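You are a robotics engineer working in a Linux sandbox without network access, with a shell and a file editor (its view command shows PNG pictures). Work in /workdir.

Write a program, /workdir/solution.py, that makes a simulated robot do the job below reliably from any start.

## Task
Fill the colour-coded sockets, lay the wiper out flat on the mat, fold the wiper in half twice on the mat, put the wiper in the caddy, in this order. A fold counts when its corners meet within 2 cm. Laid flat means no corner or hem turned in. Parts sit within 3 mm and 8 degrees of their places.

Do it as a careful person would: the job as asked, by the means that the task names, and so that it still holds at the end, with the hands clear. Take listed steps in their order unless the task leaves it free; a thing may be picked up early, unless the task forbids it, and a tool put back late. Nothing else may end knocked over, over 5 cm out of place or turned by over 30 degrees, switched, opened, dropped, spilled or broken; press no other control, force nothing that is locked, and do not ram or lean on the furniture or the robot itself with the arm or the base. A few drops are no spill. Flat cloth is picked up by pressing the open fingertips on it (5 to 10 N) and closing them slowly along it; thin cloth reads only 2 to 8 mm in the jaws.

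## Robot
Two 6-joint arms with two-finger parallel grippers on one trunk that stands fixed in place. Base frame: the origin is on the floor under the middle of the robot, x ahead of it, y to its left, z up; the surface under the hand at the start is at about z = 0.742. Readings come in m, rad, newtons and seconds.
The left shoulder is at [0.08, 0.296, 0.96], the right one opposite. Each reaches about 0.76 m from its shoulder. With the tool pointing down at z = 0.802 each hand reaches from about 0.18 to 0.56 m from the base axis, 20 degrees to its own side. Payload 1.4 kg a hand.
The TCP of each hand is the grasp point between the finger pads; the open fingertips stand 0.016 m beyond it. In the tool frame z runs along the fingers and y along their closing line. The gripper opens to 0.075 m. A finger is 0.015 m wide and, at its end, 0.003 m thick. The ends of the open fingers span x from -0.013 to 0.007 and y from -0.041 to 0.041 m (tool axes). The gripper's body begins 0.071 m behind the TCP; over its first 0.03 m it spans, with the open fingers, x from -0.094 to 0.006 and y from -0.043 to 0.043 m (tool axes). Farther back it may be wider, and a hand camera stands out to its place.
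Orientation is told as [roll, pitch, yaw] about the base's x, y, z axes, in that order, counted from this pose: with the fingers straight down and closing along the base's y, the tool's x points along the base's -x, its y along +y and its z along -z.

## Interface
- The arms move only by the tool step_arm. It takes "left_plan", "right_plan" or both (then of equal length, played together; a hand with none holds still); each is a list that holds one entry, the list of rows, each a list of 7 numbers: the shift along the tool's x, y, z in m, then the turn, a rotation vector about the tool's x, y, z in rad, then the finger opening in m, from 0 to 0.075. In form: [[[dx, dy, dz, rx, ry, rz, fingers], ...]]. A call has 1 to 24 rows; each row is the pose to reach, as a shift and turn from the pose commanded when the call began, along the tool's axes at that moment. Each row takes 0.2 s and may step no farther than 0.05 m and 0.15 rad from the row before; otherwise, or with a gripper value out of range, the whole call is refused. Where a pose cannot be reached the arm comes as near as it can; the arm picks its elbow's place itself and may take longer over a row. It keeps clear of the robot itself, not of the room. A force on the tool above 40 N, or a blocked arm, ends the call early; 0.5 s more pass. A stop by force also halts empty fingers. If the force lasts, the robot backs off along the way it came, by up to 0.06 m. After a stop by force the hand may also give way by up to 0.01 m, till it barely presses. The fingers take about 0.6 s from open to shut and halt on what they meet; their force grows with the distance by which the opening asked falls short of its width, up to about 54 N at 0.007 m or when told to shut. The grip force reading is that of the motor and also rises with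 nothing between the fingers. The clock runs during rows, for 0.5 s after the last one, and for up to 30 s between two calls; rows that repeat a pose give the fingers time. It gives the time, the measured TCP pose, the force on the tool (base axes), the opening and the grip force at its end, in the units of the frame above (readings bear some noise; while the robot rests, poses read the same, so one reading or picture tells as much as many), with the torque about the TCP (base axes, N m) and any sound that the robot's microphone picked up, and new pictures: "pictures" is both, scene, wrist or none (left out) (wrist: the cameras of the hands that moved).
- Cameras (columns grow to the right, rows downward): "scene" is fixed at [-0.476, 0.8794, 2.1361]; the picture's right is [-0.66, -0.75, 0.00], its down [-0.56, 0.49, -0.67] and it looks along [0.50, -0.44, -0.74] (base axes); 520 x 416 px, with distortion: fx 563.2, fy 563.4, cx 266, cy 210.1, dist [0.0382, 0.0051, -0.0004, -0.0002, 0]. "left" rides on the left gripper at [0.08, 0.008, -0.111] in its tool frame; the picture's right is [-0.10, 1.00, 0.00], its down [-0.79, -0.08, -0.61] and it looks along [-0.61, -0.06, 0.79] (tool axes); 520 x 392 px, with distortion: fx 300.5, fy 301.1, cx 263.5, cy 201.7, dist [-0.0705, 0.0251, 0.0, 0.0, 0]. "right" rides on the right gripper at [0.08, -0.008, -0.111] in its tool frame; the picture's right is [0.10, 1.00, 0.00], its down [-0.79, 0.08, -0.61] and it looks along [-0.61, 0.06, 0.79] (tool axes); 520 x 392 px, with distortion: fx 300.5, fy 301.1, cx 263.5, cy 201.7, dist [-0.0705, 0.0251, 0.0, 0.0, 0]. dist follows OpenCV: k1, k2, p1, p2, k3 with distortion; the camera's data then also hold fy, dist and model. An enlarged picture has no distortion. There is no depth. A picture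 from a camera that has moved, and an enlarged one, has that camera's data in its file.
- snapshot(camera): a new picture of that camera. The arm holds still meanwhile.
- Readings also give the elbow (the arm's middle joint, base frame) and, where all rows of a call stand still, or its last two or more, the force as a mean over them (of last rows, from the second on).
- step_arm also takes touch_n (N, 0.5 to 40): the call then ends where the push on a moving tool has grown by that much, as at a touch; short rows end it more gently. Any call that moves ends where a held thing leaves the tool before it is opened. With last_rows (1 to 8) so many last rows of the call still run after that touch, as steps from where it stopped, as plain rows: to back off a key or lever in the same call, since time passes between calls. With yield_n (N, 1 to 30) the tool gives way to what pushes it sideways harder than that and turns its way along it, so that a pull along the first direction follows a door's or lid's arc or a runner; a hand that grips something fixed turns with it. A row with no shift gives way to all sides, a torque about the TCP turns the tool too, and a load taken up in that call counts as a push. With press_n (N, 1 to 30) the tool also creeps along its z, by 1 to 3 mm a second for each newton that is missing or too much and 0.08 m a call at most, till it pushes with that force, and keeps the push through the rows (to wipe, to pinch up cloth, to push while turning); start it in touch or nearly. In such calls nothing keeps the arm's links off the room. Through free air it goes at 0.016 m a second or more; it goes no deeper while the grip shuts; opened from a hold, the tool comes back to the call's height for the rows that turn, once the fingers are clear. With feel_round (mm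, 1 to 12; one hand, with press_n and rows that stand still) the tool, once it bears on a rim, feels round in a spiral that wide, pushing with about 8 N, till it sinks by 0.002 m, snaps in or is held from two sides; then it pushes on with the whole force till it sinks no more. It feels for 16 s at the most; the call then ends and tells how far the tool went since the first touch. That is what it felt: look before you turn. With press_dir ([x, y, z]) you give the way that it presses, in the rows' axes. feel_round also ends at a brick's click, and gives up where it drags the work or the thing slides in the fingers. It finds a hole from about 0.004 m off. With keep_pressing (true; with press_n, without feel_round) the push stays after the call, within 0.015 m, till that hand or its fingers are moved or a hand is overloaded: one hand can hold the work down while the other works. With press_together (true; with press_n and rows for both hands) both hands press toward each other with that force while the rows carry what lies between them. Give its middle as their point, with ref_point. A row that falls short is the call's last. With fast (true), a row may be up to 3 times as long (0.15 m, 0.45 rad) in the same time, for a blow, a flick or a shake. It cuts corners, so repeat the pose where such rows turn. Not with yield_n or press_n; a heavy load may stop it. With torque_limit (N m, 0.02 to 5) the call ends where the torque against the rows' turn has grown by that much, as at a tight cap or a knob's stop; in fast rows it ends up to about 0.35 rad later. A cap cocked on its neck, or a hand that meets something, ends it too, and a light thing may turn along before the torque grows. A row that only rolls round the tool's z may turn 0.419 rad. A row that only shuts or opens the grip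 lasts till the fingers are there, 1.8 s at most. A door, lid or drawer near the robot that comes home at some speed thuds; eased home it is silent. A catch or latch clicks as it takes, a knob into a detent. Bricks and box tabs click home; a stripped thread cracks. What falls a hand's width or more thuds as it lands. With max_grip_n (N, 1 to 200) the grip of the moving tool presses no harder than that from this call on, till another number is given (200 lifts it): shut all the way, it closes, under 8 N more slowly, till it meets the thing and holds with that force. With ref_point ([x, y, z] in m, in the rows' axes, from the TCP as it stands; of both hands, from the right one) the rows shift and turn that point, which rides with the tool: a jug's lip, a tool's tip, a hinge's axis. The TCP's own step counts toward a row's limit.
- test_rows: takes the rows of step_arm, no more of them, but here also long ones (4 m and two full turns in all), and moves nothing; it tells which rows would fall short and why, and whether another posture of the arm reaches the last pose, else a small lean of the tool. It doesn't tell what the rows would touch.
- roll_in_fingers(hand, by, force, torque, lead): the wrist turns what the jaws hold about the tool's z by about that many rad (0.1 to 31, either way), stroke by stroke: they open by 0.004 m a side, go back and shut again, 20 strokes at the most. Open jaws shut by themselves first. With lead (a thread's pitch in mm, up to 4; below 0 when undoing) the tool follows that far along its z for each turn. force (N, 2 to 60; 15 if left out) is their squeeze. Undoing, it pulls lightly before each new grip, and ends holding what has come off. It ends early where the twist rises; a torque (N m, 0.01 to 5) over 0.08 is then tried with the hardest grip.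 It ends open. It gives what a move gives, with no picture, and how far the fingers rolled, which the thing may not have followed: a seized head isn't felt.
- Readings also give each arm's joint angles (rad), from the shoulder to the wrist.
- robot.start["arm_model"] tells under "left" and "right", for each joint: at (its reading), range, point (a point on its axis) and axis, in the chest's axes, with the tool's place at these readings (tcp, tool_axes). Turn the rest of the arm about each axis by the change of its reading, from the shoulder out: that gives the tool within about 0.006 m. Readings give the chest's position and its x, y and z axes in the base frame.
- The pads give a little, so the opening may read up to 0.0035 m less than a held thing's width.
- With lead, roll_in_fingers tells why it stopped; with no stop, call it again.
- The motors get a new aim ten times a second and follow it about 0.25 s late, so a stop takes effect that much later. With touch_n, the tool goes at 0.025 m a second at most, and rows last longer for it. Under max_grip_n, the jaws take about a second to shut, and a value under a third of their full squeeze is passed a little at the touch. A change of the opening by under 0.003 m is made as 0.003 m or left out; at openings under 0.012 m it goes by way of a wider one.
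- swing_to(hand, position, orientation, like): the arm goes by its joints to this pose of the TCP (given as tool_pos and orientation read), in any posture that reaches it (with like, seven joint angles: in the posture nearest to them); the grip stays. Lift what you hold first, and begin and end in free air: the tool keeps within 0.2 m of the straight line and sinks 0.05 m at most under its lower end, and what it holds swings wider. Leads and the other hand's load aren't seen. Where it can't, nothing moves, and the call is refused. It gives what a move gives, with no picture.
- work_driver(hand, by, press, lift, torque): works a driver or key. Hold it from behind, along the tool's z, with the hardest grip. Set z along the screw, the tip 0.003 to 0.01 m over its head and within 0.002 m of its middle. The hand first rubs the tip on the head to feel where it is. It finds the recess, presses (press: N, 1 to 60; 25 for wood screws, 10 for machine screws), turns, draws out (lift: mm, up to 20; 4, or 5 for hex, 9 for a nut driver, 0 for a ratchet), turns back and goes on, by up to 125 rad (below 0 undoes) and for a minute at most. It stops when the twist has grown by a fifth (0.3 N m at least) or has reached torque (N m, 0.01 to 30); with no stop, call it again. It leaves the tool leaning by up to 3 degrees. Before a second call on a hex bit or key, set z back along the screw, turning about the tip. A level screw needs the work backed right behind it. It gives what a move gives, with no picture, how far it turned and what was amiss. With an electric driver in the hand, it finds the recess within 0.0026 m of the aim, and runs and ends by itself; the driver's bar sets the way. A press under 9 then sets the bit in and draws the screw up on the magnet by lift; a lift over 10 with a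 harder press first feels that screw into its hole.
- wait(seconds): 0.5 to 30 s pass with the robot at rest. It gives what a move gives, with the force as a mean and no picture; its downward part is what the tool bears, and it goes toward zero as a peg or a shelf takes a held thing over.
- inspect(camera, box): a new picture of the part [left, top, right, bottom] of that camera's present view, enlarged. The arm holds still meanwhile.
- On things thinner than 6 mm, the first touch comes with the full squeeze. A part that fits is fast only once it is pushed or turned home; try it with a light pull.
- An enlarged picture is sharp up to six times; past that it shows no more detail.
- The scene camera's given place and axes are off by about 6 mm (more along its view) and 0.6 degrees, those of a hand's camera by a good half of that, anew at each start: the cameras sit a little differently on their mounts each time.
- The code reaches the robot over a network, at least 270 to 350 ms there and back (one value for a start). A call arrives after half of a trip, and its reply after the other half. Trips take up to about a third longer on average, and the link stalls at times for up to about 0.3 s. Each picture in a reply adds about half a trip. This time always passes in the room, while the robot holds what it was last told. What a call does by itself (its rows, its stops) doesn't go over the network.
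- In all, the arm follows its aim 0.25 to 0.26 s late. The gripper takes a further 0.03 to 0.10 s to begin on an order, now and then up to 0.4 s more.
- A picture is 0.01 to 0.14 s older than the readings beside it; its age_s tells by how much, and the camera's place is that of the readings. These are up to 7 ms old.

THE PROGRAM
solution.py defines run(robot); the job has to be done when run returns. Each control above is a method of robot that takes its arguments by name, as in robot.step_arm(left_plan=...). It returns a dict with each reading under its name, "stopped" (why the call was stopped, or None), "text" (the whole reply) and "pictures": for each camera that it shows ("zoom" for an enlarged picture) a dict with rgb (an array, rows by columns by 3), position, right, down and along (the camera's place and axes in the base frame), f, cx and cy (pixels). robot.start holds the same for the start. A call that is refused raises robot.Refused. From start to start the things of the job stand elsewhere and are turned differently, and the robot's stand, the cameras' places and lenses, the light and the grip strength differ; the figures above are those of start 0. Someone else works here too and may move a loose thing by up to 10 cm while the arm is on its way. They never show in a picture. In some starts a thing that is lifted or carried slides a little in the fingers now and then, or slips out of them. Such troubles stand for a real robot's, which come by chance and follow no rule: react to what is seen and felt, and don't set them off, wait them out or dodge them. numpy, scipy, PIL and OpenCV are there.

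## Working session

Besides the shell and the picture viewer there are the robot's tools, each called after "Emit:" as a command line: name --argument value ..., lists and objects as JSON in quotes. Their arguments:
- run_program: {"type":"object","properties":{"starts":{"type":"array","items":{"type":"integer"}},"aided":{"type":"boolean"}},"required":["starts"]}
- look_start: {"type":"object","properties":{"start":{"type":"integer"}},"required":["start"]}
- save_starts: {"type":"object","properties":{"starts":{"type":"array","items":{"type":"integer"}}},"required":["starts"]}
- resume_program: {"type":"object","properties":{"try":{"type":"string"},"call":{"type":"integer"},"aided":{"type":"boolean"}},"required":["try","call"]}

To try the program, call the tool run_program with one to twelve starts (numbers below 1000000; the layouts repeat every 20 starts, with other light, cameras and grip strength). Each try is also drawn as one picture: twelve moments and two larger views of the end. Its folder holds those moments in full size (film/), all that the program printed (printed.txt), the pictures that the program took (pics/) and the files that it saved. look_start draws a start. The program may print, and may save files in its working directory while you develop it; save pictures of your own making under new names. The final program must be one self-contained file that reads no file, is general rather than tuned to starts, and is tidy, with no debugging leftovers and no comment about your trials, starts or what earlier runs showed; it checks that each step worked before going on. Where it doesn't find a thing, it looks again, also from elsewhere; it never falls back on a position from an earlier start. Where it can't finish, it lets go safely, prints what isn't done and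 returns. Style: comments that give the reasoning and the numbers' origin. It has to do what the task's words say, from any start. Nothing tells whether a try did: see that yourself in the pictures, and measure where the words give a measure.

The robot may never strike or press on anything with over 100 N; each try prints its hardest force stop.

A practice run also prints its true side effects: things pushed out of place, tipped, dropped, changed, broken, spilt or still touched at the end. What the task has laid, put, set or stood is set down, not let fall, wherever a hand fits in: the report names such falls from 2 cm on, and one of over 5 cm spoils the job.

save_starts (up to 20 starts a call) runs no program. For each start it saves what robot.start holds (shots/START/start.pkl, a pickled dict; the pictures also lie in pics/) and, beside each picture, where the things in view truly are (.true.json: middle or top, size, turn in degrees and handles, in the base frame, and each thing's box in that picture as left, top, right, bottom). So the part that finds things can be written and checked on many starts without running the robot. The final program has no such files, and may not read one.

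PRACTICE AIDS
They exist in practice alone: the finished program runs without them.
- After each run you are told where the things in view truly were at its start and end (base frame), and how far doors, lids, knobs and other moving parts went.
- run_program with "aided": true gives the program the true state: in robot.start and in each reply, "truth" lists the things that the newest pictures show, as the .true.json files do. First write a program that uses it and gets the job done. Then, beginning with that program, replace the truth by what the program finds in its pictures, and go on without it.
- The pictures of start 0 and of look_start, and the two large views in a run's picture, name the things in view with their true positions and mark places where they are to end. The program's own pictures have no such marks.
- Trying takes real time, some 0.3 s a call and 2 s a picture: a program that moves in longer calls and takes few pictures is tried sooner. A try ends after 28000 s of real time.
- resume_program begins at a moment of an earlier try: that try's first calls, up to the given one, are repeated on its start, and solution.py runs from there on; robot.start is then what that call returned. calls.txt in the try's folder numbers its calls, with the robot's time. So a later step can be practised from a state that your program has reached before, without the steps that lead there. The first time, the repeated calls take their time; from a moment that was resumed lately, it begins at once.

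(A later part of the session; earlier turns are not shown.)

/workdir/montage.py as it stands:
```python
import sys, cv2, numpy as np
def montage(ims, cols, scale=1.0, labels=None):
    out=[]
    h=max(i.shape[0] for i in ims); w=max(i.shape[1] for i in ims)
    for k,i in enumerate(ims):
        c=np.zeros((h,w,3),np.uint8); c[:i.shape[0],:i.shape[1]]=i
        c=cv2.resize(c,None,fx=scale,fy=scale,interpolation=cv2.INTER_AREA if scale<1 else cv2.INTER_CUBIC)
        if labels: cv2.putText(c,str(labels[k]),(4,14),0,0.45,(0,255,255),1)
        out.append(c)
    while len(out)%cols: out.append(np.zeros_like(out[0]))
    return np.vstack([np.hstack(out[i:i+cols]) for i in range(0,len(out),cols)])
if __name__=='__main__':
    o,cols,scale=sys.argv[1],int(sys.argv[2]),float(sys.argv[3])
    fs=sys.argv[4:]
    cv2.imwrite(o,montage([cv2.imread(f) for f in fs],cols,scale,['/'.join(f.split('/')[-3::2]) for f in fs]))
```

```bash
cd /workdir && cat mk.sh dev.py cdev.py c1.py e23.py t13.py
```

```text
#!/bin/bash
# mk.sh exp.py... -> solution.py with the dev harness ; lib.py for offline use
cat src/[1-8]*.py > lib.py
cat lib.py dev.py "$@" > solution.py
python3 -m py_compile solution.py


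# ======================= DEV =======================
import pickle, time as _time, traceback, glob, os
np.set_printoptions(linewidth=200, suppress=True, precision=4)
class Tap:
    def __init__(s, robot): s._r=robot; s.start=robot.start; s.Refused=robot.Refused; s.log=[('start',{},robot.start)]; s.truth={}; s._t(robot.start); s.base=0
    def _t(s,o):
        for t in o.get('truth',[]) or []: s.truth[t['name']+('_top' if 'top' in t else '')]=t
    def __getattr__(s,n):
        def f(**k):
            o=getattr(s._r,n)(**k); s.log.append((n,k,o)); s._t(o); return o
        return f
def _key(o): return np.r_[o['time_s']*0.01,o['left_joint angles'],o['right_joint angles']]
def checkpoint(rig,tag):
    r=rig.robot; o=r.wait(seconds=0.5); rig.robot=None
    n=r.base+len(r.log)-1
    blob=pickle.dumps((rig,r.start,r.truth,n,tag)); rig.robot=r
    f='/workdir/tmp/states/%d_%d'%(_time.time()*1000,os.getpid())
    open(f+'.pkl','wb').write(blob); np.save(f+'.npy',_key(o)); print('CP',tag,n,'t',round(o['time_s']))
def _rebind():
    import sys,types
    m=sys.modules.get(Rig.__module__)
    if m is None or getattr(m,'Rig',None) is not Rig:
        m=types.ModuleType(Rig.__module__); m.__dict__.update(globals()); sys.modules[Rig.__module__]=m
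def begin(tap):
    _rebind()
    if tap.start['time_s']<0.01:
        rig=Rig(tap); rig.tag='start'; return rig
    k=_key(tap.start); fs=sorted(glob.glob('/workdir/tmp/states/*.npy'))[::-1]
    d=[np.abs(np.load(f)-k).max() for f in fs]; f=fs[int(np.argmin(d))]
    now=tap.start; exact=min(d)<0.002
    if not exact:
        sp=tap._r.snapshot(camera='scene')['pictures']['scene']['position']
        for f in fs:
            rig,start,truth,n,tag=pickle.load(open(f[:-4]+'.pkl','rb'))
            if dist(rig.scene.p,sp)<1e-3: break
        else: raise SystemExit('no state')
        print('loose state',tag)
    rig,start,truth,n,tag=pickle.load(open(f[:-4]+'.pkl','rb'))
    tap.start=start; tap.truth={**truth,**tap.truth}; tap.base=n; rig.robot=tap; rig.tag=tag if exact else 'loose'
    for a in rig.arms:
        a.read(now); a.anchored=exact
        if not exact: a.command=a.read_p,a.read_R; a.gap=a.width
    return rig
def variant():
    n=int(open('/workdir/tmp/variant').read()); open('/workdir/tmp/variant','w').write(str(n+1)); print('variant',n); return n
def offset(rig): return rig.mat-np.array(rig.robot.truth['mat_top']['top'][:2])
def peek(rig,c=None,half=0.3):
    c=at(rig.mat+[-0.05,0],0.75) if c is None else c; p=rig.scene; u,v=p.pixel(c); w=p.f*half/((c-p.p)@p.R[:,2])
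    rig.robot.inspect(camera='scene',box=[int(max(u-w,0)),int(max(v-0.8*w,0)),int(min(u+w,520)),int(min(v+0.8*w,416))])
    t=rig.robot.truth.get('wiper')
    if t: return np.array(t['own_corners'])[:,:2]+offset(rig)
def tell(rig,tag,c=None,half=0.3):
    W=peek(rig,c,half); t=rig.robot.truth['wiper']; z=np.array(t['own_corners'])[:,2]-MAT_Z
    print(tag,np.round(np.c_[W,z]*1000).astype(int).tolist(),'top',round((t['top_z']-MAT_Z)*1000),t['lies_open'],'sides',np.round(dist(W,np.roll(W,1,0))*1000).astype(int),'gaps',[round(a.width*1000,1) for a in rig.arms])
    return W
_CAMS=[]; _look=Rig.look
def _spy(rig,arm,box=None):
    c=_look(rig,arm,box); r=rig.robot
    _CAMS.append(dict(cam=dict(c.__dict__),arm=arm.name,pose=arm.pose,width=arm.width,mount=arm.mount(),mat=rig.mat,truth=dict(r.truth),n=r.base+len(r.log)-1,note=getattr(rig,'note',''),zoom=box is not None)); return c
Rig.look=_spy
def run(robot):
    tap=Tap(robot)
    try: experiment(tap)
    except Exception: traceback.print_exc(limit=-3)
    finally: pickle.dump([(n,k,{a:b for a,b in o.items() if a!='pictures'}) for n,k,o in tap.log],open('log.pkl','wb')); pickle.dump(_CAMS,open('cams.pkl','wb'))
def truth(rig):
    rig.robot.inspect(camera='scene',box=[0,0,520,416]); t=rig.robot.truth['wiper']; W=np.array(t['own_corners']); W[:,:2]+=offset(rig); return W,t
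def rep(rig,tag,o=None):
    W,t=truth(rig); s=f"{tag} t{rig.robot.log[-2][2].get('time_s',0):.0f} "+str(np.round((W-[0,0,MAT_Z])*1000).astype(int).tolist()).replace(' ','')+f" top{(t['top_z']-MAT_Z)*1e3:.0f} w{rig.left.width*1e3:.1f},{rig.right.width*1e3:.1f}"
    if o is not None:
        f,m=o.flaw(); s+=f" | size{(o.size*1e3).round().astype(int)} flaw{f*1e3:.0f} {(m*1e3).round().astype(int)} err{(dist(W[:,None,:2],o.corners).min(1)*1e3).round().astype(int)} uns{len(o.unseen)}"
    open('trace.txt','a').write(s+'\n')
    if VERBOSE: print(s)
    return W
def _mark(self,tag):
    rep(self.rig,tag); snaps(self.rig)
Folding.mark=_mark
def snaps(rig):
    for a in rig.arms: rig.look(a)
VERBOSE=1
def experiment(tap):
    rig=begin(tap); r,l=rig.right,rig.left; tag=rig.tag
    if tag=='start': calibrate(rig); checkpoint(rig,'cal'); tag='cal'
    if tag=='cal':
        K=rig.kit=Kitting(rig); K.run(); park(rig,l); checkpoint(rig,'parts'); tag='parts'
    if tag=='parts':
        F=rig.fold=Folding(rig,rig.kit)
        for _ in range(6):
            o=F.survey(r); rep(rig,'lay',o)
            if F.lay_out(o): break
        rig.o=o; checkpoint(rig,'flat'); tag='flat'
    F,o=rig.fold,rig.o
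    if tag=='flat':
        F.fold_first(o)
        for _ in range(3):
            o=F.survey(r); W=rep(rig,'strip',o)
            if F.turn_strip(o): break
        print('fold1',(dist(W[[0,1]],W[[3,2]])*1e3).round(),(dist(W[[0,2]],W[[1,3]])*1e3).round())
        rig.o=o; checkpoint(rig,'strip'); tag='strip'
    if tag=='strip':
        F.fold_second(o); o=F.survey(r); W=rep(rig,'packet',o); print('fold2',round(dist(W[:,None],W).max()*1e3))
        rig.o=o; checkpoint(rig,'packet'); tag='packet'
def take2(rig,F,o,P):
    ahead=-o.left; near_left, near_right, far_right, far_left = np.roll(o.corners, 1, 0); n=across(ahead); roll=P['roll']
    hands={rig.right:(far_right,near_right,P['gr'],2.3),rig.left:(far_left,near_left,P['gl'],2.8)}; S,E,pit={}, {}, {}
    for arm,(far,near,g,_) in hands.items():
        inward=-arm.side*n; xy=far-0.014*ahead+(g/2+P['edge'])*inward; sh=P['shift']*g/2*inward; S[arm]=xy+sh; E[arm]=S[arm]-far+near+(0.028+P['short'])*ahead; yaw=angle_of(ahead)
        pitch=arm.least_tilt([at(S[arm],MAT_Z),at(xy,MAT_Z+0.06)],yaw,0.15); pit[arm]=min(pitch,0.35)
        rig.fly({arm:(at(xy-0.06*inward,0.87),rolled(ahead,arm.side,0,0.3,pitch),g)})
        F.pinch({arm:(xy,tool(yaw,pitch))},g,P['F'],None,sh); rep(rig,'p')
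        rig.fly({arm:(at(S[arm],MAT_Z+0.012),rolled(ahead,arm.side,0,roll,pit[arm]),0)},pace=0.01)
    return ahead,n,hands,S,E,pit
def experiment(tap):
    rig=begin(tap); r,l=rig.right,rig.left; F,o=rig.fold,rig.o
    P=dict(gr=0.04,gl=0.045,edge=0.005,shift=0,F=10,roll=0.7,short=0.02)
    ahead,n,hands,S,E,pit=take2(rig,F,o,P); roll=P['roll']; rep(rig,'rolled'); snaps(rig)
    for d in (0,0.005,0.01,0.015,0.02):
        rig.move({a:(at(S[a]+a.side*d*n,MAT_Z+0.025),rolled(ahead,a.side,0,roll,pit[a]),0) for a in S},pace=0.005,hold=1)
        print(d,'sep',round(dist(S[l],S[r])*1e3+2e3*d),round(dist(l.pose[0],r.pose[0])*1e3),l.force[1],r.force[1],l.width,r.width); snaps(rig) if d in (0.01,0.02) else 0
    rep(rig,'pulled')
from off import *
from montage import montage
r=sys.argv[1]; a,b=int(sys.argv[2]),int(sys.argv[3]); C=[c for c in cams(r) if a<=c.d['n']<=b]
if len(sys.argv)>6: C=[c for c in C if c.d['zoom']==bool(int(sys.argv[6]))]
cv2.imwrite('tmp/a.png',montage([np.ascontiguousarray(c.rgb[...,::-1]) for c in C],int(sys.argv[4]),float(sys.argv[5]),[f"{c.d['n']} w{c.d['width']*1000:.1f}" for c in C]))
```

```bash
cd /workdir && cat src/55_kitting.py
```

```text
# ---------------------------------------------------------------------------------------------
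# Step 1: the parts go into their sockets, by the left hand
# ---------------------------------------------------------------------------------------------

GRIP_HEIGHT = 0.029     # fingertips above a part's foot: 9 mm are left over the strip when it is home
GRIP_AHEAD = 0.004      # the pads' middle lies this far ahead of the fingertips' line
ABOVE_PARTS = 0.85      # fingertips at this height clear the tallest part, even in its socket


class Kitting:
    def __init__(self, rig):
        self.rig, self.arm = rig, rig.left
        self.parts, self.caddy = kit(), Caddy()
        self.held = None        # the part in the fingers,
        self.in_hand = None     # and its foot and axis in their frame
        self.glimpses = []      # pictures from places where a part was not as expected
        self.chance = np.random.default_rng(0)

    def floor_at(self, xy):
        if self.caddy.within(CADDY_BOX, xy):
            return TRAY_Z if self.caddy.within(TRAY_BOX, xy) else STRIP_Z
        return MAT_Z if (np.abs(xy[:2] - self.rig.mat) < MAT_HALF).all() else TABLE_Z

    def things(self, but=None):
        """Points on the parts, to keep clear of."""
        return np.reshape([part.surface() for part in self.parts if part is not but and part.foot is not None], (-1, 3))

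    def survey(self):
        """Finds the caddy and all the parts; if some are missing, it looks from more places."""
        arm, caddy = self.arm, self.caddy
        cameras, self.glimpses = self.glimpses, []
        rounds = [[(0.2, 0.3, 0.95, 0), (0.31, 0.37, 0.95, 0), (0.39, 0.3, 0.94, 0)],
                  [(0.3, 0.15, 0.95, -0.9), (0.22, 0.2, 0.94, -1.5), (0.24, 0.46, 0.94, 1.1), (0.37, 0.45, 0.94, 0.6)],
                  [(0.42, 0.1, 0.93, -0.4), (0.3, -0.03, 0.94, -0.9), (0.22, 0.4, 0.9, -1.2), (0.46, 0.36, 0.9, 0)]]
        for views in rounds:
            for x, y, z, yaw in views:
                p = np.array([x, y, z])
                self.rig.fly({arm: (p, tool(yaw, arm.least_tilt([p], yaw)), OPEN)}, hold=1)
                cameras.append(self.rig.look(arm))
            if not (any([caddy.sight(camera) for camera in cameras]) if caddy.slots else caddy.read_code(cameras)):
                continue
            for part in self.parts:
                part.seated = self.in_socket(part, cameras)
                home = at(caddy.socket(part), TRAY_Z), UP
                part.foot, part.axis = home if part.seated else part.locate(cameras, self.floor_at)
            # A part that seems to lie may only be seen badly, so that calls for the second round too.
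            if all(part.foot is not None and (part.axis[2] > 0.7 or len(cameras) > 5) for part in self.parts):
                return
        if caddy.slots is None:
            raise Unfinished("the caddy's sockets are nowhere to be seen")

    def in_socket(self, part, cameras):
        """Whether pictures show a part standing sunk in its socket."""
        foot, votes = at(self.caddy.socket(part), TRAY_Z), []
        for camera in cameras:
            # Standing on the strip instead, it would show 2 cm higher and longer.
            match, in_view, _ = part.sunk().overlap(camera, foot, UP)
            votes.append(in_view * np.array([1, match, part.overlap(camera, at(foot, STRIP_Z), UP)[0]]))
        seen, home, proud = np.sum(votes, axis=0)
        # Seated parts give 0.45 to 0.85, one that lies across its socket up to 0.5.  What was felt decides between.
        return home > 0.35 * seen - 0.01 if part.seated else home > max(0.55 * seen, 0.3, proud - 0.08 * seen)

    def close_up(self, point, half=110):
        """An enlarged picture round a point."""
        half = np.array([half, 0.75 * half])
        middle = np.clip(self.arm.camera_at(*self.arm.pose).pixel(point), half, self.arm.lens.clear.shape[::-1] - half)
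        return self.rig.look(self.arm, np.r_[middle - half, middle + half])

    def hover(self, part, tips, opening, yaws, tilts):
        """Goes above a part, turned for an easy grip with a free view, and finds it anew from there."""
        arm, others, options = self.arm, self.things(part), []
        above = at(tips, ABOVE_PARTS)
        for yaw in yaws:
            for tilt in {arm.least_tilt([tips, above], yaw, least) for least in tilts}:
                R = tool(yaw, tilt)
                eye = arm.camera_at(above, R).p
                past_deck = np.interp(DECK[1], [TABLE_Z, eye[2]], [tips[0] - part.radius, eye[0]]) - DECK[0]
                room = min([hand_room(tips + up * UP, R, opening, others) for up in (0, 0.02, 0.04)] + [0.012])
                if tilt < 0.46:
                    # Chance decides between equals, so a second try is not the same as the first.
                    options.append((200 * room + 20 * min(past_deck, 0) - 2 * abs(tilt) - 0.1 * abs(yaw - 0.3)
                                    + 0.3 * self.chance.random() * part.mishaps, yaw, tilt))
        for _, yaw, tilt in sorted(options, reverse=True):
            R = tool(yaw, tilt)
            if self.rig.allows(arm, [(above, R), (tips - [0.006, 0, 0], R)]):
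                self.rig.fly({arm: (above, R, opening)}, hold=1)
                self.find_again(part)
                return yaw, R
        raise Unfinished(f"the {part.name} is out of reach")

    def find_again(self, part):
        score, foot, axis = part.refined(self.close_up(part.foot + part.middle * part.axis), part.foot, part.axis, 0.015)
        self.note = round(score, 2)
        if score < 0.45:
            self.glimpses = [self.rig.look(self.arm)]
            raise Unfinished(f"the {part.name} is no longer where it was")
        part.foot, part.axis = foot, axis

    def take(self, part, tips, R):
        """Goes straight down round a part and grips it.  The arm's lag, read part way, is made up for."""
        arm = self.arm
        lag = np.zeros(2)
        for height in (0.045, 0.02, -0.001):
            self.rig.fly({arm: (tips + at(lag, height), R, None)}, pace=0.015)
            lag += 0.7 * (tips - arm.pose[0])[:2]
        self.rig.grip({arm: 0.0})
        if not -0.005 < arm.width - 2 * part.radius < 0.002:        # the pads give by up to 3.5 mm
            raise Unfinished(f"the fingers didn't close on the {part.name}")
        p, R = arm.pose
        # The fingers have pushed it to the middle between them and squared it to their pads.
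        self.held, self.in_hand = part, (R.T @ (part.foot - p) * [1, 0, 1], unit(R.T @ part.axis * [1, 0, 1]))

    def holding(self, foot, yaw):
        """The hand's pose that holds the part upright with its foot at a place."""
        in_hand, axis = self.in_hand
        R = tool(yaw, np.arctan2(-axis[0], -axis[2]))
        return foot - R @ in_hand, R, 0.0

    def held_pose(self):
        p, R = self.arm.pose
        return p + R @ self.in_hand[0], R @ self.in_hand[1]

    def check_hold(self, stopped):
        part = self.held
        if self.arm.width < part.radius:
            self.held = None
            raise Unfinished(f"the {part.name} slipped from the fingers")
        if stopped:
            raise Unfinished(f"a move with the {part.name} was cut short: {stopped}")

    def carry(self, goal):
        """Takes the hand to a pose, with the held part no higher than the things on the way call for."""
        part, start, others = self.held, self.arm.pose, self.things(self.held)
        count = int(max(dist(start[0][:2], goal[0][:2]) / 0.012, np.linalg.norm(rotvec(start[1].T @ goal[1])) / 0.1))
        poses = [between(start, goal, share) for share in np.linspace(0, 1, count + 2)]
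        for p, R in poses:
            ends = p + (self.in_hand[0] + [[0], [0.5 * part.height], [part.height]] * self.in_hand[1]) @ R.T
            lowest = ends[:, 2].min() - part.radius * np.hypot(*(R @ self.in_hand[1])[:2])
            floor = STRIP_Z if self.caddy.within(CADDY_BOX, ends, 0.035).any() else MAT_Z
            below = dist(others[:, None, :2], ends[:, :2]).min(1) < part.radius + 0.012
            p[2] += others[below, 2].max(initial=floor) + 0.012 - lowest
            while hand_room(p, R, 2 * part.radius, others) < 0.007:
                p[2] += 0.005
        heights = ndimage.maximum_filter1d([p[2] for p, _ in poses], 3)
        corners = [start] + [(at(p, z), R) for (p, R), z in zip(poses, heights)] + [goal]
        path = [(*between(a, b, share), 0.0) for a, b in zip(corners, corners[1:])
                for share in np.linspace(0, 1, int(dist(a[0], b[0]) / 0.018) + 2)[1:]]
        self.check_hold(self.rig.follow({self.arm: path}))

    def set_down(self, goal):
        """Carries the held part to where the hand at this pose rests it on its floor, and lets go."""
        arm, part = self.arm, self.held
        p, R = goal[:2]
        self.carry((p + 0.012 * UP, R))
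        self.check_hold(self.rig.move({arm: (p - 0.003 * UP, R, 0.0)}, pace=0.006))
        foot, axis = self.held_pose()
        part.foot, part.axis = foot, UP if axis[2] > 0.7 else unit(at(axis, 0))
        self.let_go(0.016)

    def let_go(self, spare):
        arm = self.arm
        self.rig.grip({arm: 2 * self.held.radius + spare})
        self.held = None
        self.rise()

    def rise(self):
        """Straight up until the fingers are clear of everything."""
        p, R = self.arm.pose
        if p[2] < ABOVE_PARTS - 0.005:
            self.rig.fly({self.arm: (at(p, ABOVE_PARTS), R, None)}, pace=0.02)

    def sight_socket(self):
        """Measures the caddy from close by, and returns the picture."""
        caddy = self.caddy
        camera = self.close_up(at(caddy.socket(self.held), STRIP_Z + 0.005), 130)

        def labels():
            return fit_edges(camera, caddy.wire, [*caddy.origin, caddy.yaw], [0.004, 0.004, 0.02], [0.004, 0.002, 0.001])

        caddy.sight(camera)
        x, share = labels()
        if share < 0.5 and caddy.sight(self.rig.look(self.arm)):
            x, share = labels()
        if share < 0.5:
            raise Unfinished("the caddy is no longer where it was")
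        caddy.origin, caddy.yaw = x[:2], x[2]
        return camera

    def sight_hold(self, camera, slid):
        """Measures how the part now sits in the fingers, given how far it is known to have slid up."""
        part, (p, R), (foot, axis) = self.held, self.arm.pose, self.held_pose()

        def pose(x):    # slid along itself, swung about the closing line, and shifted across the pads
            swung = turn(R[:, 1] * x[1]) @ axis
            return foot + 0.036 * (axis - swung) + x[0] * swung + x[2] * R[:, 1] + x[3] * np.cross(R[:, 1], axis), swung

        def fit(slide, swing, spread):
            return fit_edges(camera, lambda x: part.wire(camera, *pose(x)), [slide, swing, 0, 0], spread,
                             [0.003, 0.0015, 0.001])

        # One picture hardly tells a slide from a shift, so the part is taken to sit as before while that fits.
        y, share = fit(slid, 0, [0.0002, 0.01, 0.0007, 0.002])
        if share < 0.65:
            guesses = [(slide, swing) for slide in (0, -0.005, -0.01) for swing in (0, 0.15, -0.15)] + [(-0.015, 0)]
            other, better = max((fit(*guess, [0.003, 0.05, 0.0007, 0.001]) for guess in guesses), key=lambda fit: fit[1])
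            if better > share + 0.12:
                y, share = other, better
        if share < 0.4:
            raise Unfinished(f"the {part.name} has shifted too far in the fingers")
        foot, axis = pose(y)
        self.in_hand = R.T @ (foot - p), R.T @ axis
        self.note = round(share, 2), (y * [1000, 57, 1000, 1000]).round(1).tolist()

    def insert(self, part):
        """Puts the held part into its socket, which has only 0.8 mm to spare on each side."""
        arm, caddy = self.arm, self.caddy
        # Turned by 0.9 rad toward the empty side, the fingers pass in front of the neighbour.
        options = []
        for yaw in caddy.yaw + np.arange(-1.2, 1.3, 0.15):
            p, R, _ = self.holding(at(caddy.socket(part), TRAY_Z), yaw)
            room = min(hand_room(p, R, 2 * part.radius + 0.006, self.things(part)), 0.007)
            options.append((room + 0.1 * min(arm.ease(at(p, ABOVE_PARTS), R), 0.05) - 1e-4 * abs(yaw - 0.3), yaw))
        yaw = max(options)[1]

        def go(offset, *heights):
            """Takes the foot through heights over the rim; returns how far it then is from the socket's mouth."""
            poses = [self.holding(at(caddy.socket(part) + offset, STRIP_Z + height), yaw) for height in heights]
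            self.check_hold(self.rig.follow({arm: poses}))
            return self.held_pose()[0] - at(caddy.socket(part), STRIP_Z)

        slid = 0.0
        for attempt in range(8):
            # Over the dark hole the foot's edge wouldn't show, so it is measured over the tray's edge.
            self.carry(self.holding(at(caddy.socket(part) + 0.028 * heading(caddy.yaw), STRIP_Z + 0.016), yaw)[:2])
            self.sight_hold(self.sight_socket(), slid)
            # If measuring twice hasn't helped, the aim goes round the measured place.
            aim = 0.0012 * heading(2.4 * attempt) * (attempt > 1)
            go(0.014 * heading(caddy.yaw), 0.016)
            lag = aim - go(aim, 0.016, 0.016, 0.011, 0.006)[:2]
            self.sight_socket()
            # Friction leaves the hand a millimetre or two off, but alike each time it comes down alike.
            descent, T = (0.012, 0.012, 0.008, 0.004), []
            for _ in range(4):
                miss = aim - go(aim + lag, *descent, 0.001)[:2]
                T.append((miss * 1000).round(1).tolist())
                if dist(miss, 0) < 0.0005:
                    break
                lag += 0.8 * miss
            else:
                go(aim + lag, *descent)
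            # Pressed on the rim with 6 N, the soft arm still reads 3 to 5 mm deep; in the hole, 10 or more.
            end = go(aim + lag, -0.002, -0.005, -0.009, -0.013)
            depth = -end[2]
            self.trace.append((self.note, T, (end * 1000).round(1).tolist()))
            if depth > 0.008 and -go(aim + lag, -0.018, -0.023)[2] > 0.016:
                part.foot, part.axis, part.seated = at(caddy.socket(part), TRAY_Z), UP, True
                self.let_go(0.006)
                part.seated = self.in_socket(part, [self.rig.look(arm)])
                return
            slid = depth - 0.004 if abs(depth - 0.004) > 0.002 else 0.0
            go(aim + lag, 0.0, 0.008, 0.016)
        raise Unfinished(f"the {part.name} won't go into its socket")

    def pick(self, part):
        """Takes a standing part from above."""
        height = part.foot[2] + GRIP_HEIGHT
        # Close to the deck the wrist has room only if the fingers lean back toward the robot.
        tilts = (0, -0.25) if part.foot[0] < DECK[0] + 0.08 else (0,)
        yaw, R = self.hover(part, at(part.foot, height), 2 * part.radius + 0.02, np.arange(-1.8, 1.9, 0.2), tilts)
        self.take(part, at(part.foot[:2] - GRIP_AHEAD * heading(yaw), height), R)

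    def free_spot(self):
        """A place on the mat, in easy reach and away from the parts."""
        spots = [np.array([x, self.rig.mat[1] + y]) for x in self.rig.mat[0] - np.array([0.1, 0.15]) for y in (0.1, 0.03)]
        return max(spots, key=lambda spot: dist(self.things(self.held)[:, :2], spot).min(initial=0.12))

    def stand_up(self, part):
        """Stands a fallen part on its foot.  That takes room, so it is first laid out on the mat."""
        arm, opening = self.arm, 2 * part.radius + 0.016

        def tips(height):
            return part.foot + 0.031 * part.axis + (height - part.radius) * UP

        def nearest(yaw):
            return yaw + wrap(angle_of(part.axis) - yaw, np.pi)

        along = wrap(angle_of(part.axis) + np.array([0, np.pi]))
        yaw, R = self.hover(part, tips(0.004), opening, along, (0,))
        self.take(part, tips(0.004), turn((nearest(yaw) - yaw) * UP) @ R)
        # Facing across its arm, the hand can lean far forward and far back.
        spot, (_, R) = self.free_spot(), arm.pose
        sideways = arm.outward(spot) + np.pi / 2
        facing = sideways if part.axis[:2] @ heading(yaw) < 0 else sideways - np.pi
        self.carry((at(arm.pose[0], arm.pose[0][2] + 0.012), R))
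        halfway = turn(wrap(arm.outward(spot) - yaw) * UP) @ R
        self.carry((at(spot, MAT_Z + 0.02), halfway))
        self.set_down((at(spot, MAT_Z + 0.004), turn(wrap(facing - yaw) * UP) @ R))

        # Gripped with the fingers leaning 45 degrees toward its foot, it is upright when they lean as far back.
        self.rig.fly({arm: (at(spot, ABOVE_PARTS), tool(arm.outward(spot)), opening)})
        self.rig.fly({arm: (at(spot, ABOVE_PARTS), tool(sideways), opening)}, hold=1)
        part.foot[2] = MAT_Z + part.radius
        self.find_again(part)
        yaw = nearest(sideways)
        self.rig.fly({arm: (tips(0.06), tool(yaw, 0.78), opening)})
        self.take(part, tips(0.008), tool(yaw, 0.78))
        upright = self.holding(at(spot, MAT_Z), yaw)
        for goal in ((tips(0.055), arm.pose[1], 0.0), (upright[0] + 0.02 * UP, *upright[1:])):
            self.check_hold(self.rig.move({arm: goal}, pace=0.015))
        self.set_down(upright)
        part.foot[2] = MAT_Z
        self.rig.fly({arm: (at(spot, ABOVE_PARTS), tool(yaw), None)})

    def recover(self):
        """After a mishap: stands or lays what is still held on the mat, and gets the hand clear."""
        arm = self.arm
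        if self.held and arm.width > self.held.radius:
            p, R = arm.pose
            foot, axis = self.held_pose()
            lowest = foot[2] - self.held.radius * np.hypot(*axis[:2])
            self.set_down((at(self.free_spot(), MAT_Z + p[2] - lowest), R))
        self.held = None
        if arm.width > 0.003:
            self.rig.grip({arm: min(arm.width + 0.007, OPEN)})
        self.rise()
        self.rig.robot.wait(seconds=2)      # a fallen part has to come to rest

    def run(self):
        self.trace = []
        self.survey()
        while True:
            left = [part for part in self.parts if not part.seated]
            # Along the row, so that each part has a neighbour on one side only; a troublesome one waits.
            part = min(left, key=lambda part: (part.mishaps // 5, self.caddy.slots[part.colour]), default=None)
            if part is None:
                return
            if part.mishaps >= 8:
                raise Unfinished("not in their sockets: " + ", ".join(part.name for part in left))
            try:
                if part.foot is None:
                    raise Unfinished(f"the {part.name} is nowhere to be seen")
                if part.axis[2] < 0.7:
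                    self.stand_up(part)
                self.pick(part)
                self.insert(part)
                if not part.seated:
                    raise Unfinished(f"the {part.name} doesn't show in its socket")
            except Unfinished as mishap:
                print(f"trying again: {mishap}")
                part.mishaps += 1
                self.recover()
                self.survey()
```

```bash
cd /workdir && cat src/30_mat.py; sed -n 1,253p src/50_parts.py | head -130
```

```text
# ---------------------------------------------------------------------------------------------
# The mat: its printed grid is the ruler by which both arms are calibrated
# ---------------------------------------------------------------------------------------------

MAT_HALF = np.array([0.235, 0.21])      # 9 by 8 cells and a border of 1 cm
CELL = 0.05
GRID_PHASE = np.array([CELL / 2, 0.0])  # with 9 cells along x, the middle lies between two lines


def mat_colour(rgb, strict=1.15):
    red, green, blue = np.moveaxis(np.asarray(rgb, np.float32), -1, 0)
    return (green > strict * red + 3) & (blue > (0.5 + strict / 2) * red + 3) & (green > 0.8 * blue)


def table_colour(rgb):
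    red, green, blue = np.moveaxis(np.asarray(rgb, np.float32), -1, 0)
    return (red > 1.1 * blue) & (green > 1.03 * blue) & (green > 0.7 * red) & (red > 0.95 * green) & (red > 80)


def grid_line_pixels(rgb):
    """Sub-pixel points on the mat's thin bright lines, and the lines' directions there."""
    grey = smooth(rgb[..., :2].mean(-1), 1.2)
    gx, gy = cv2.Sobel(grey, -1, 1, 0) / 8, cv2.Sobel(grey, -1, 0, 1) / 8
    xx, yy, xy = (cv2.Sobel(grey, -1, *order) / 4 for order in ((2, 0), (0, 2), (1, 1)))
    bend = (xx + yy) / 2 - np.hypot((xx - yy) / 2, xy)          # strongly negative across a bright line
    normal = 0.5 * np.arctan2(2 * xy, xx - yy) + np.pi / 2
    nx, ny = np.cos(normal), np.sin(normal)
    crest = -(gx * nx + gy * ny) / np.minimum(bend, -1e-3)
    good = ~grown(~mat_colour(cv2.medianBlur(rgb, 11)), 1) & (bend < -1.2)
    good &= np.maximum(np.abs(crest * nx), np.abs(crest * ny)) < 0.55
    good[:3] = good[-3:] = good[:, :3] = good[:, -3:] = False
    v, u = np.nonzero(good)
    return np.stack([u + (crest * nx)[good], v + (crest * ny)[good]], 1), np.stack([-ny[good], nx[good]], 1)


def fit_grid(camera, middle):
    """The camera as the grid shows it, given the mat's middle; None if too little grid is seen.

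    The grid repeats, so the place returned is the fitting one nearest to the camera's given place.
    """
    pixels, tangents = grid_line_pixels(camera.rgb)
    if len(pixels) < 400:
        return None
    rays = unit(camera.ray(pixels))
    normals = unit(np.cross(rays, camera.ray(pixels + tangents)))
    fixed = (np.abs(normals[:, 0]) < np.abs(normals[:, 1])).astype(int)    # the coordinate a line holds fixed

    # The turn first: each straight piece spans a plane with the camera that must hold the x or y axis.
    usable = np.abs(normals[:, :2]).min(1) < 0.3
    cells = np.round(pixels).astype(int)
    planes, runs, weights, straight = [], [], [], np.zeros(len(pixels), bool)
    for axis in (0, 1):
        chosen = np.nonzero(usable & (fixed == axis))[0]
        mask = np.zeros(camera.rgb.shape[:2], np.uint8)
        mask[cells[chosen, 1], cells[chosen, 0]] = 1
        pieces = cv2.connectedComponents(mask)[1][cells[chosen, 1], cells[chosen, 0]]
        for piece in np.nonzero(np.bincount(pieces) >= 12)[0]:
            members = chosen[pieces == piece]
            _, spread, vt = np.linalg.svd(rays[members], full_matrices=False)
            if spread[2] / np.sqrt(len(members)) < 0.5 / camera.f:
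                planes.append(vt[2])
                runs.append(1 - axis)
                weights.append(min(len(members), 50) / 30)
                straight[members] = True
    if min(runs.count(0), runs.count(1)) < 6:
        return None
    planes, w = np.array(planes), np.zeros(3)
    for scale in (0.05, 0.01):
        w = least_squares(lambda w: (planes @ turn(w).T)[np.arange(len(runs)), runs] * weights, w,
                          loss="cauchy", f_scale=scale).x

    # Then the height at which the lines fall 5 cm apart, and their phase.
    keep = straight & ((rays @ turn(w).T)[:, 2] < -0.3)
    pixels, tangents, rays, fixed = pixels[keep], tangents[keep], rays[keep], fixed[keep]
    each = np.arange(len(rays))

    def slope(w, rays):
        d = rays @ turn(w).T
        return (d[:, :2] / -d[:, 2:])[each, fixed]

    s = slope(w, rays)
    heights = camera.p[2] - MAT_Z + np.arange(-0.025, 0.025, 0.001)
    waves = np.exp(2j * np.pi * heights[:, None] * s / CELL) / (1 + s * s)
    sums = np.stack([waves[:, fixed == axis].sum(1) for axis in (0, 1)], 1)
    best = np.abs(sums).sum(1).argmax()
    origin = middle + GRID_PHASE
    shift = wrap(origin - np.angle(sums[best]) / (2 * np.pi) * CELL - camera.p[:2], CELL)
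    step = np.r_[shift, MAT_Z + heights[best] - camera.p[2], w]

    # Last, all six together, on distances in pixels.
    per_pixel = heights[best] * np.abs(slope(w, camera.ray(pixels + across(tangents))) - s) + 1e-5

    def misfit(step):
        p = camera.p + step[:3]
        return wrap((p[:2] - origin)[fixed] + (p[2] - MAT_Z) * slope(step[3:], rays), CELL) / per_pixel

    for scale in (2.0, 0.5):
        step = least_squares(misfit, step, loss="cauchy", f_scale=scale, x_scale=0.01).x
    good = np.abs(misfit(step)) < 1
    p = camera.p + step[:3]
    lines = np.round(((p[:2] - origin)[fixed] + (p[2] - MAT_Z) * slope(step[3:], rays)) / CELL)
    counts = [np.unique(lines[good & (fixed == axis)], return_counts=True)[1] for axis in (0, 1)]
    if good.mean() < 0.85 or min((c > 25).sum() for c in counts) < 3:
        return None
    return camera.nudged(step)


def mat_evidence(cameras, middle):
    """By how many whole cells the mat's middle is off, judged from where mat and bare table are seen."""
    points = plane_grid(middle, MAT_HALF + 3 * CELL, 0.005)
    votes = np.zeros(points.shape[:2])
    for camera in cameras:
        rgb = cv2.medianBlur(camera.rgb, 5)
        votes += camera.sample(mat_colour(rgb, 1.3).astype(float) - table_colour(rgb), at(points, MAT_Z))
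    shifts = plane_grid((0, 0), 3 * CELL, CELL).reshape(-1, 2)
    scores = [votes[(np.abs(points - middle - shift) < MAT_HALF).all(-1)].sum() for shift in shifts]
    return shifts[np.argmax(scores)]


def find_fingertips(arm, cameras):
    """The directions in which a camera sees its own fingertips, from enlarged pictures over the mat."""
    # The fingers are grey and stay put.  The mat is teal, and its lines and glare are bright and move.
    greys = [(tints(rgb)[0] > -0.12) & (rgb[..., 1] < 150) for rgb in (smooth(c.rgb, 1) for c in cameras)]
    finger = opened(np.mean(greys, axis=0) > 0.7, 2)
    found = []
    for u, v in np.round(arm.camera_at(np.zeros(3), np.eye(3), cameras[0]).pixel(APEXES)).astype(int):
        # The mount is off by up to 8 mm, which is 40 enlarged pixels.
        left, top = max(u - 55, 0), max(v - 50, 0)
        pieces = ndimage.label(finger[top:v + 70, left:u + 55])[0]
        rows, columns = np.nonzero((pieces > 0) & (pieces == np.bincount(pieces[-1], minlength=2)[1:].argmax() + 1))
        # A tip is about 20 pixels wide, 15 below its end; anything else is a misreading.
        if len(rows) < 200 or rows.min() < 5 or not 12 < (rows == rows.min() + 15).sum() < 30:
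            return None
        found.append([left + columns[rows < rows.min() + 5].mean(), top + rows.min() - 0.5])
    return cameras[0].ray(found) @ cameras[0].R


def park(rig, *arms):
    """Takes hands up and out to their own sides, where they hide nothing and are in nobody's way."""
    rig.fly({arm: (np.array([0.27, 0.42 * arm.side, 0.93]), tool(0), None) for arm in arms})


def calibrate(rig):
    """Finds the mat and, from pictures of its grid, the errors of both arms and their cameras."""
    park(rig, *rig.arms)
    scene = Camera(rig.robot.snapshot(camera="scene")["pictures"]["scene"])
    points = plane_grid((0.45, 0.0), (0.4, 0.6), 0.01)
    seen = opened(scene.sample(mat_colour(cv2.medianBlur(scene.rgb, 5), 1.3), at(points, MAT_Z)) > 0.5, 2)
    # If the scene camera can't see it, the first views are aimed at the table ahead.
    middle = np.percentile(points[seen], [3, 97], axis=0).mean(0) if seen.sum() > 200 else np.array([0.45, 0.0])

    # Ahead, to the arm's side, height, yaw toward the other side, tilt and roll: views that turn
    # each wrist joint both ways.  The later ones stand in for views that show too little grid.
    views = [(-0.17, 0.04, 0.94, 0.3, 0.0, 0.0), (-0.03, 0.10, 0.88, 0.7, 0.45, 0.0),
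             (-0.08, 0.06, 0.87, 1.45, 0.15, 0.15), (-0.16, -0.02, 0.87, 1.0, -0.1, -0.2),
             (-0.17, 0.12, 0.86, -0.2, 0.15, 0.15), (-0.11, 0.08, 0.87, 0.6, 0.0, 0.0),
             (-0.14, 0.0, 0.92, 0.8, 0.1, 0.0), (-0.2, 0.1, 0.9, 0.3, 0.2, -0.1), (-0.1, 0.14, 0.9, 1.1, 0.2, 0.0)]
    for arm in (rig.right, rig.left):
        cameras, tips = [], []
        between_tips = arm.camera_at(np.zeros(3), np.eye(3)).pixel(APEXES).mean(0)
        for ahead, aside, z, yaw, tilt, roll in views:
            p = at(middle + [ahead, aside * arm.side], z)
            R = tool(-yaw * arm.side, tilt, roll * arm.side)
            for _ in range(8):          # a view that is out of reach is taken from nearer by
                if arm.ease(p, R) < 0.05:
                    p[:2] -= 0.015 * heading(arm.outward(p))
            p[0] = max(p[0], 0.27)      # keeps the camera off the robot's own deck
            if arm.ease(p, R) < 0.02:
                continue
            rig.fly({arm: (p, R, OPEN)}, hold=1)
            camera = rig.look(arm)
            seen = fit_grid(camera, middle)
            if seen is None:
                continue
            if not cameras:
                # The first view settles which cell is which.  For the first arm it also places the
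                # mat, and with that the frame in which everything else is measured.
                if rig.mat is None:
                    middle = middle - (seen.p - camera.p)[:2]
                    seen = seen.placed(at(camera.p, seen.p[2]), seen.R)
                    middle = rig.mat = middle + mat_evidence([seen], middle)
                else:
                    seen = seen.placed(seen.p - at(mat_evidence([seen], middle), 0), seen.R)
            cameras.append(seen)
            arm.learn(seen)
            if len(cameras) >= 3:
                tips.append(rig.look(arm, np.r_[between_tips - [108, 81], between_tips + [108, 81]]))
            if len(cameras) >= 6:
                arm.apex_rays = find_fingertips(arm, tips)
                if arm.apex_rays is not None:
                    break
        if len(cameras) < 4 or np.any(np.abs(mat_evidence(cameras, middle)) > CELL / 2):
            raise Unfinished(f"the {arm.name} camera can't make out the mat's grid")
        arm.refit()
        park(rig, arm)


# ---------------------------------------------------------------------------------------------
# The parts and the caddy, and how they are found
# ---------------------------------------------------------------------------------------------

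class Part:
    """A round part.  Its pose is its foot's middle and the direction from there to its top."""

    def __init__(self, name, colour, rings, paint, crisp):
        self.name, self.colour = name, colour
        self.rings = np.array(rings) / 1000     # (height, radius) from the foot up
        self.paint = paint                      # between rings: 1 the code's colour, 0 another, 2 either
        self.crisp = crisp                      # the rings that show as sharp edges
        self.radius, self.height = self.rings[0, 1], self.rings[-1, 0]
        painted = [self.rings[i:i + 2, 0] for i, kind in enumerate(paint) if kind == 1]
        self.middle = (np.min(painted) + np.max(painted)) / 2
        self.foot = self.axis = None
        self.seated = False
        self.mishaps = 0

    def circles(self, camera, foot, axis, angles):
        """Points on all rings, at angles counted from the side that faces the camera."""
        side = unit(np.cross(axis, camera.p - foot))
        spokes = np.cos(angles)[..., None] * np.cross(side, axis) + np.sin(angles)[..., None] * side
        return foot + self.rings[:, :1, None] * axis + self.rings[:, 1:, None] * spokes

    def wire(self, camera, foot, axis):
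        """Its outline and the near halves of its rings, as fit_edges takes them."""
        away = np.linalg.norm(np.cross(axis, camera.p - foot))
        rim = np.arccos(np.minimum(self.rings[:, 1:] / away, 0.9))       # where the view grazes each ring
        arcs = [self.circles(camera, foot, axis, rim * np.linspace(-0.9, 0.9, 17) + d)[self.crisp] for d in (0, 0.01)]
        sides = self.circles(camera, foot, axis, rim * [-1, 1])
        edges = [[points.reshape(-1, 3) for points in arcs]]
        for i, length in enumerate(np.diff(self.rings[:, 0])):
            shares = np.linspace(0, 1, int(length / 0.002) + 2)[1:-1, None, None]
            edges.append([(sides[i] + (shares + d) * (sides[i + 1] - sides[i])).reshape(-1, 3) for d in (0, 0.01)])
        return tuple(np.concatenate(points) for points in zip(*edges))

    def surface(self):
        """Points about 1 cm apart on the part where it now is."""
        heights = np.linspace(0, self.height, 9)
        radii = np.interp(heights, *self.rings.T)
        side = unit(np.cross(self.axis, [0.3, 0.5, 0.8]))
        spokes = turn(np.linspace(0, 2 * np.pi, 10, endpoint=False)[:, None] * self.axis) @ side
        spokes = np.r_[spokes, np.zeros((1, 3))]
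        return (self.foot + heights[:, None, None] * self.axis + radii[:, None, None] * spokes).reshape(-1, 3)

    def sunk(self):
        """What shows of it when it stands in its socket."""
        other = copy.copy(self)
        other.rings = np.maximum(self.rings, [STRIP_Z - TRAY_Z, 0])
        return other

    def overlap(self, camera, foot, axis):
        """How well (0 to 1) a pose explains where a picture shows this part's colour.

        Also gives the share of the part that is in view, and the shift (pixels) that would help.
        """
        if not hasattr(camera, "colours"):
            camera.colours = colour_masks(camera.rgb)
        rings = camera.pixel(self.circles(camera, foot, axis, np.linspace(0, 2 * np.pi, 12, endpoint=False)))
        margin = 0.3 * np.ptp(rings[0], axis=0).max()
        low = np.clip(rings.min((0, 1)) - margin, 0, camera.clear.shape[::-1]).astype(int)
        high = np.clip(rings.max((0, 1)) + margin, 0, camera.clear.shape[::-1]).astype(int)
        if not camera.inside(rings).any():
            return 0.0, 0.0, np.zeros(2)
        drawn = np.zeros((high - low)[::-1], np.uint8)
        for i in range(len(self.paint))[::1 if (camera.p - foot) @ axis > self.middle else -1]:    # far ones first
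            hull = cv2.convexHull(np.round((rings[i:i + 2].reshape(-1, 2) - low) * 16).astype(np.int32))
            cv2.fillConvexPoly(drawn, hull, self.paint[i], shift=4)
        window = np.s_[low[1]:high[1], low[0]:high[0]]
        counts = camera.clear[window] & (drawn != 2)
        expected, seen = counts & (drawn == 1), counts & camera.colours[self.colour][window]
        pieces = ndimage.label(seen)[0]
        touching = np.unique(pieces[seen & (drawn > 0)])
        if len(touching):       # a patch that stands apart is another thing, such as the socket's label
            seen = np.isin(pieces, touching)
        in_view = sample(camera.clear, rings).mean() ** 2
        if not expected.any() or not seen.any():
            return 0.0, in_view, np.zeros(2)
        # The best shift lays the most of the colour where it belongs.
        half = np.array(drawn.shape) // 3
        pattern = np.float32([0, 1, 0.4])[drawn]
        fits = cv2.matchTemplate(np.pad(seen, np.c_[half, half]).astype(np.float32), pattern, cv2.TM_CCORR)
        shift = (np.argwhere(fits > 0.98 * fits.max()).mean(0) - half)[::-1]
        return (expected & seen).sum() / (expected | seen).sum(), in_view, shift

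    def pose_at(self, xy, floor, direction=None):
        """Standing at xy, or lying with its coloured middle there and its top toward a direction."""
        if direction is None:
            return at(xy, floor), UP
        axis = at(heading(direction), 0)
        return at(xy, floor + self.radius) - self.middle * axis, axis

    def centred(self, camera, foot, axis, limit):
        """Slides a pose level, by `limit` at most, onto the colour in a picture: (match, in view, foot)."""
        middle = start = foot + self.middle * axis
        for rounds in range(3):
            match, in_view, shift = self.overlap(camera, middle - self.middle * axis, axis)
            if match < 0.05 or rounds == 2:
                return match, in_view, middle - self.middle * axis
            step = at(camera.on_plane(camera.pixel(middle) + shift, start[2]) - start[:2], 0)
            middle = start + step * min(1, limit / (np.linalg.norm(step) + 1e-9))

    def refined(self, camera, foot, axis, limit=0.006):
        """A nearly known pose on a level floor, fitted to one picture: (score, foot, axis)."""
        foot = self.centred(camera, foot, axis, limit)[2]
        middle = self.middle * axis

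        def pose(x):
            turned = turn([0, 0, x[2]])
            return foot + [x[0], x[1], 0] + middle - turned @ middle, turned @ axis

        x, share = fit_edges(camera, lambda x: self.wire(camera, *pose(x)), [0, 0, 0], [0.003, 0.003, 0.2],
                             [0.004, 0.002, 0.001])
        return (self.overlap(camera, *pose(x))[0] + share) / 2, *pose(x)

    def locate(self, cameras, floor_at):
        """The pose, standing or lying, that agrees best with all the pictures; two Nones if none does.

        From one place a standing part can look like a lying one; from two it can't.
        """
        matches = []
        for camera in cameras:
            self.overlap(camera, camera.p + camera.R[:, 2], UP)
            mask = opened(camera.colours[self.colour] & camera.clear, 1)
            _, _, stats, middles = cv2.connectedComponentsWithStats(mask.astype(np.uint8))
            for area, pixel in zip(stats[1:, cv2.CC_STAT_AREA], middles[1:]):
                distance = dist(at(camera.on_plane(pixel, TABLE_Z), TABLE_Z), camera.p)
```

View /workdir/start0/pics/000_scene.png

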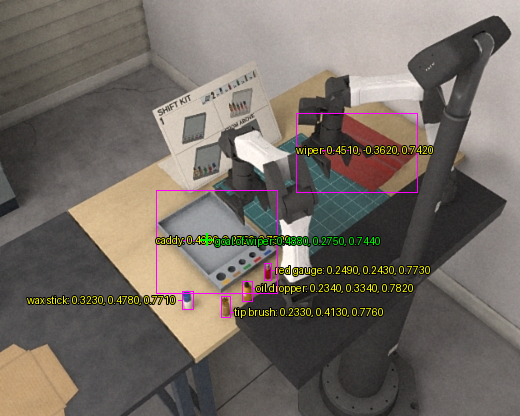

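```bash
cd /workdir && ls runs | tail -12; cat runs/062_start0/printed.txt; cat runs/061_start0/printed.txt; cat e20.py; python3 t13.py 062_start0 0 999 4 0.7; cp tmp/a.png tmp/b.png;  python3 t13.py 061_start0 212 999 4 0.7
```

```text
051_start0
052_start0
053_start0
054_start0
055_start0
056_start0
057_start0
058_start0
059_start0
060_start0
061_start0
062_start0
p t323 [[286,52,1],[564,32,1],[566,33,3],[287,59,2]] top17 w39.6,3.8
p t341 [[298,59,1],[557,16,4],[563,12,5],[299,65,2]] top23 w2.6,3.6
rolled t344 [[298,59,1],[556,19,14],[560,9,16],[299,65,2]] top27 w2.4,3.6
0 sep 115 105 -1.4 1.4 0.0024 0.0036
0.005 sep 125 106 -2.2 1.5 0.0024 0.0036
0.01 sep 135 107 -3.3 3.6 0.0024 0.0036
0.015 sep 145 108 -3.2 4.0 0.0024 0.0036
0.02 sep 155 110 -4.4 6.1 0.0024 0.0036
pulled t0 [[297,58,1],[566,25,9],[554,12,29],[298,65,2]] top39 w2.4,3.6
strip t0 [[418,34,1],[422,-244,1],[425,-246,3],[425,34,2]] top11 w39.6,74.4 | size[168 275] flaw3 [2 4 3 3] err[7 3 1 2] uns0
strip t0 [[283,57,1],[560,43,1],[562,46,3],[284,64,2]] top10 w39.6,74.4 | size[168 277] flaw3 [5 3 3 2] err[7 3 1 4] uns0
strip t0 [[280,52,1],[556,47,1],[558,50,3],[281,59,2]] top9 w39.6,74.4 | size[168 277] flaw4 [6 2 2 2] err[7 3 2 3] uns0
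fold1 [7. 4.] [276. 277.]
CP strip 212 t 312
pinched t342 [[292,56,1],[559,-3,1],[562,-2,2],[297,62,1]] top23 w2.9,3.8
arc t349 [[290,55,1],[367,-33,72],[362,-34,77],[294,61,1]] top93 w2.9,3.8
down t353 [[290,55,1],[306,-28,19],[300,-28,19],[294,61,1]] top36 w2.9,3.8
packet t0 [[290,54,1],[290,-16,35],[301,-8,40],[293,61,1]] top40 w19.9,74.6 | size[164 139] flaw30 [37  5  3  1] err[ 5 66 59 11] uns0
fold2 84
CP packet 245 t 370
def gather(rig,a,inner,out,R,g0,F):
    """inner finger stays at inner; the outer one starts g0 away along out"""
    xy=inner+out*g0/2
    p=press(rig,a,xy,R,g0,F); g=g0
    for _ in range(4):
        gs=np.linspace(g,0,int(g/0.005)+2)[1:]
        s=rig.follow({a:[(p-at(out,0)*(g0-w)/2,R,w,F) for w in [*gs,0,0,0]]})
        if not s: break
        print('stop',s[:40]); g=a.width; rig.follow({a:[(p-at(out,0)*(g0-g)/2,R,g,F*k) for k in (0.5,1,1)]})
    rig.follow({a:[(at(inner,ground(R)),R,0,F*k) for k in (0.5,0)]})
def experiment(tap):
    rig=begin(tap); r,l=rig.right,rig.left
    v=variant(); gl,gr,F,q,peak=VAR[v]
    C=outline(rig); n=unit(C[0]+C[3]-C[1]-C[2]); u=-across(n); u3=at(u,0); n3=at(n,0); ro=0.8; pitch=0.2
    def rep(tag):
        W=corners(rig)/1000; W[:,:2]+=offset(rig); d=W-at(C[0],MAT_Z); print(tag,(d@np.c_[u3,n3,UP]*1000).round().astype(int).tolist(),'w',round(l.width*1000,1),round(r.width*1000,1),'max',round(dist(W[:,None],W).max()*1e3))
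    rep('0')
    A={r:C[2]-u*q+n*(gr+0.007),l:C[3]-u*q-n*(gl+0.007)}; B={r:C[1]+u*q+n*(gr+0.007),l:C[0]+u*q-n*(gl+0.007)}
    for a,g in ((r,gr),(l,gl)):
        R=side_pose(u,a.side,0,0,0.35); rig.fly({a:(at(A[a]+a.side*n*g/2,0.8),R,g)})
        gather(rig,a,A[a],a.side*n,R,g,F); rep('pinch'); rig.look(a)
        rig.fly({a:(at(A[a],MAT_Z+0.012),side_pose(u,a.side,0,ro,pitch),0)},pace=0.01); rig.look(a)
    rep('rolled'); print('sep',dist(A[l],A[r]))
    rows=[]
    for t in np.linspace(0,1,31)[1:]:
        k=(1-np.cos(np.pi*t))/2; h=0.014+peak*np.sin(np.pi*t)*(1-0.3*(k-0.5))
        rows.append((k,h,np.interp(t,[0,0.1,0.42,0.8,1],[0,0.15,1.57,2.4,2.55]),np.interp(t,[0,1],[pitch,0.15])))
    P={a:[(at(A[a]+k*(B[a]-A[a]),MAT_Z+h),side_pose(u,a.side,psi,ro,pi),0) for k,h,psi,pi in rows] for a in A}
    for i,j in ((0,10),(10,20),(20,30)):
        s=rig.follow({a:p[i:j] for a,p in P.items()}); rep(f'arc{j}'+(s or '')); rig.look(l)
    rig.look(r); rig.grip({l:0.02,r:0.02},rows=3); rig.look(l); rep('open')
    rig.fly({a:(P[a][-1][0]+at(n*a.side*0.06,0.012),side_pose(u,a.side,2.2,ro,0.15),None) for a in A},pace=0.008); rep('end'); rig.look(l); rig.look(r)
    rig.fly({a:(a.pose[0]+[0.03,0,0.08],side_pose(u,a.side,1.2,0.5,0),None) for a in A})
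    park(rig,l); rig.fly({r:(at(C.mean(0)+[-0.12,0],0.88),tool(0.3),OPEN)}); rig.look(r); rep('last'); checkpoint(rig,'fold2')
VAR=[(0.05,0.04,8,0.014,0.08)]*2
```

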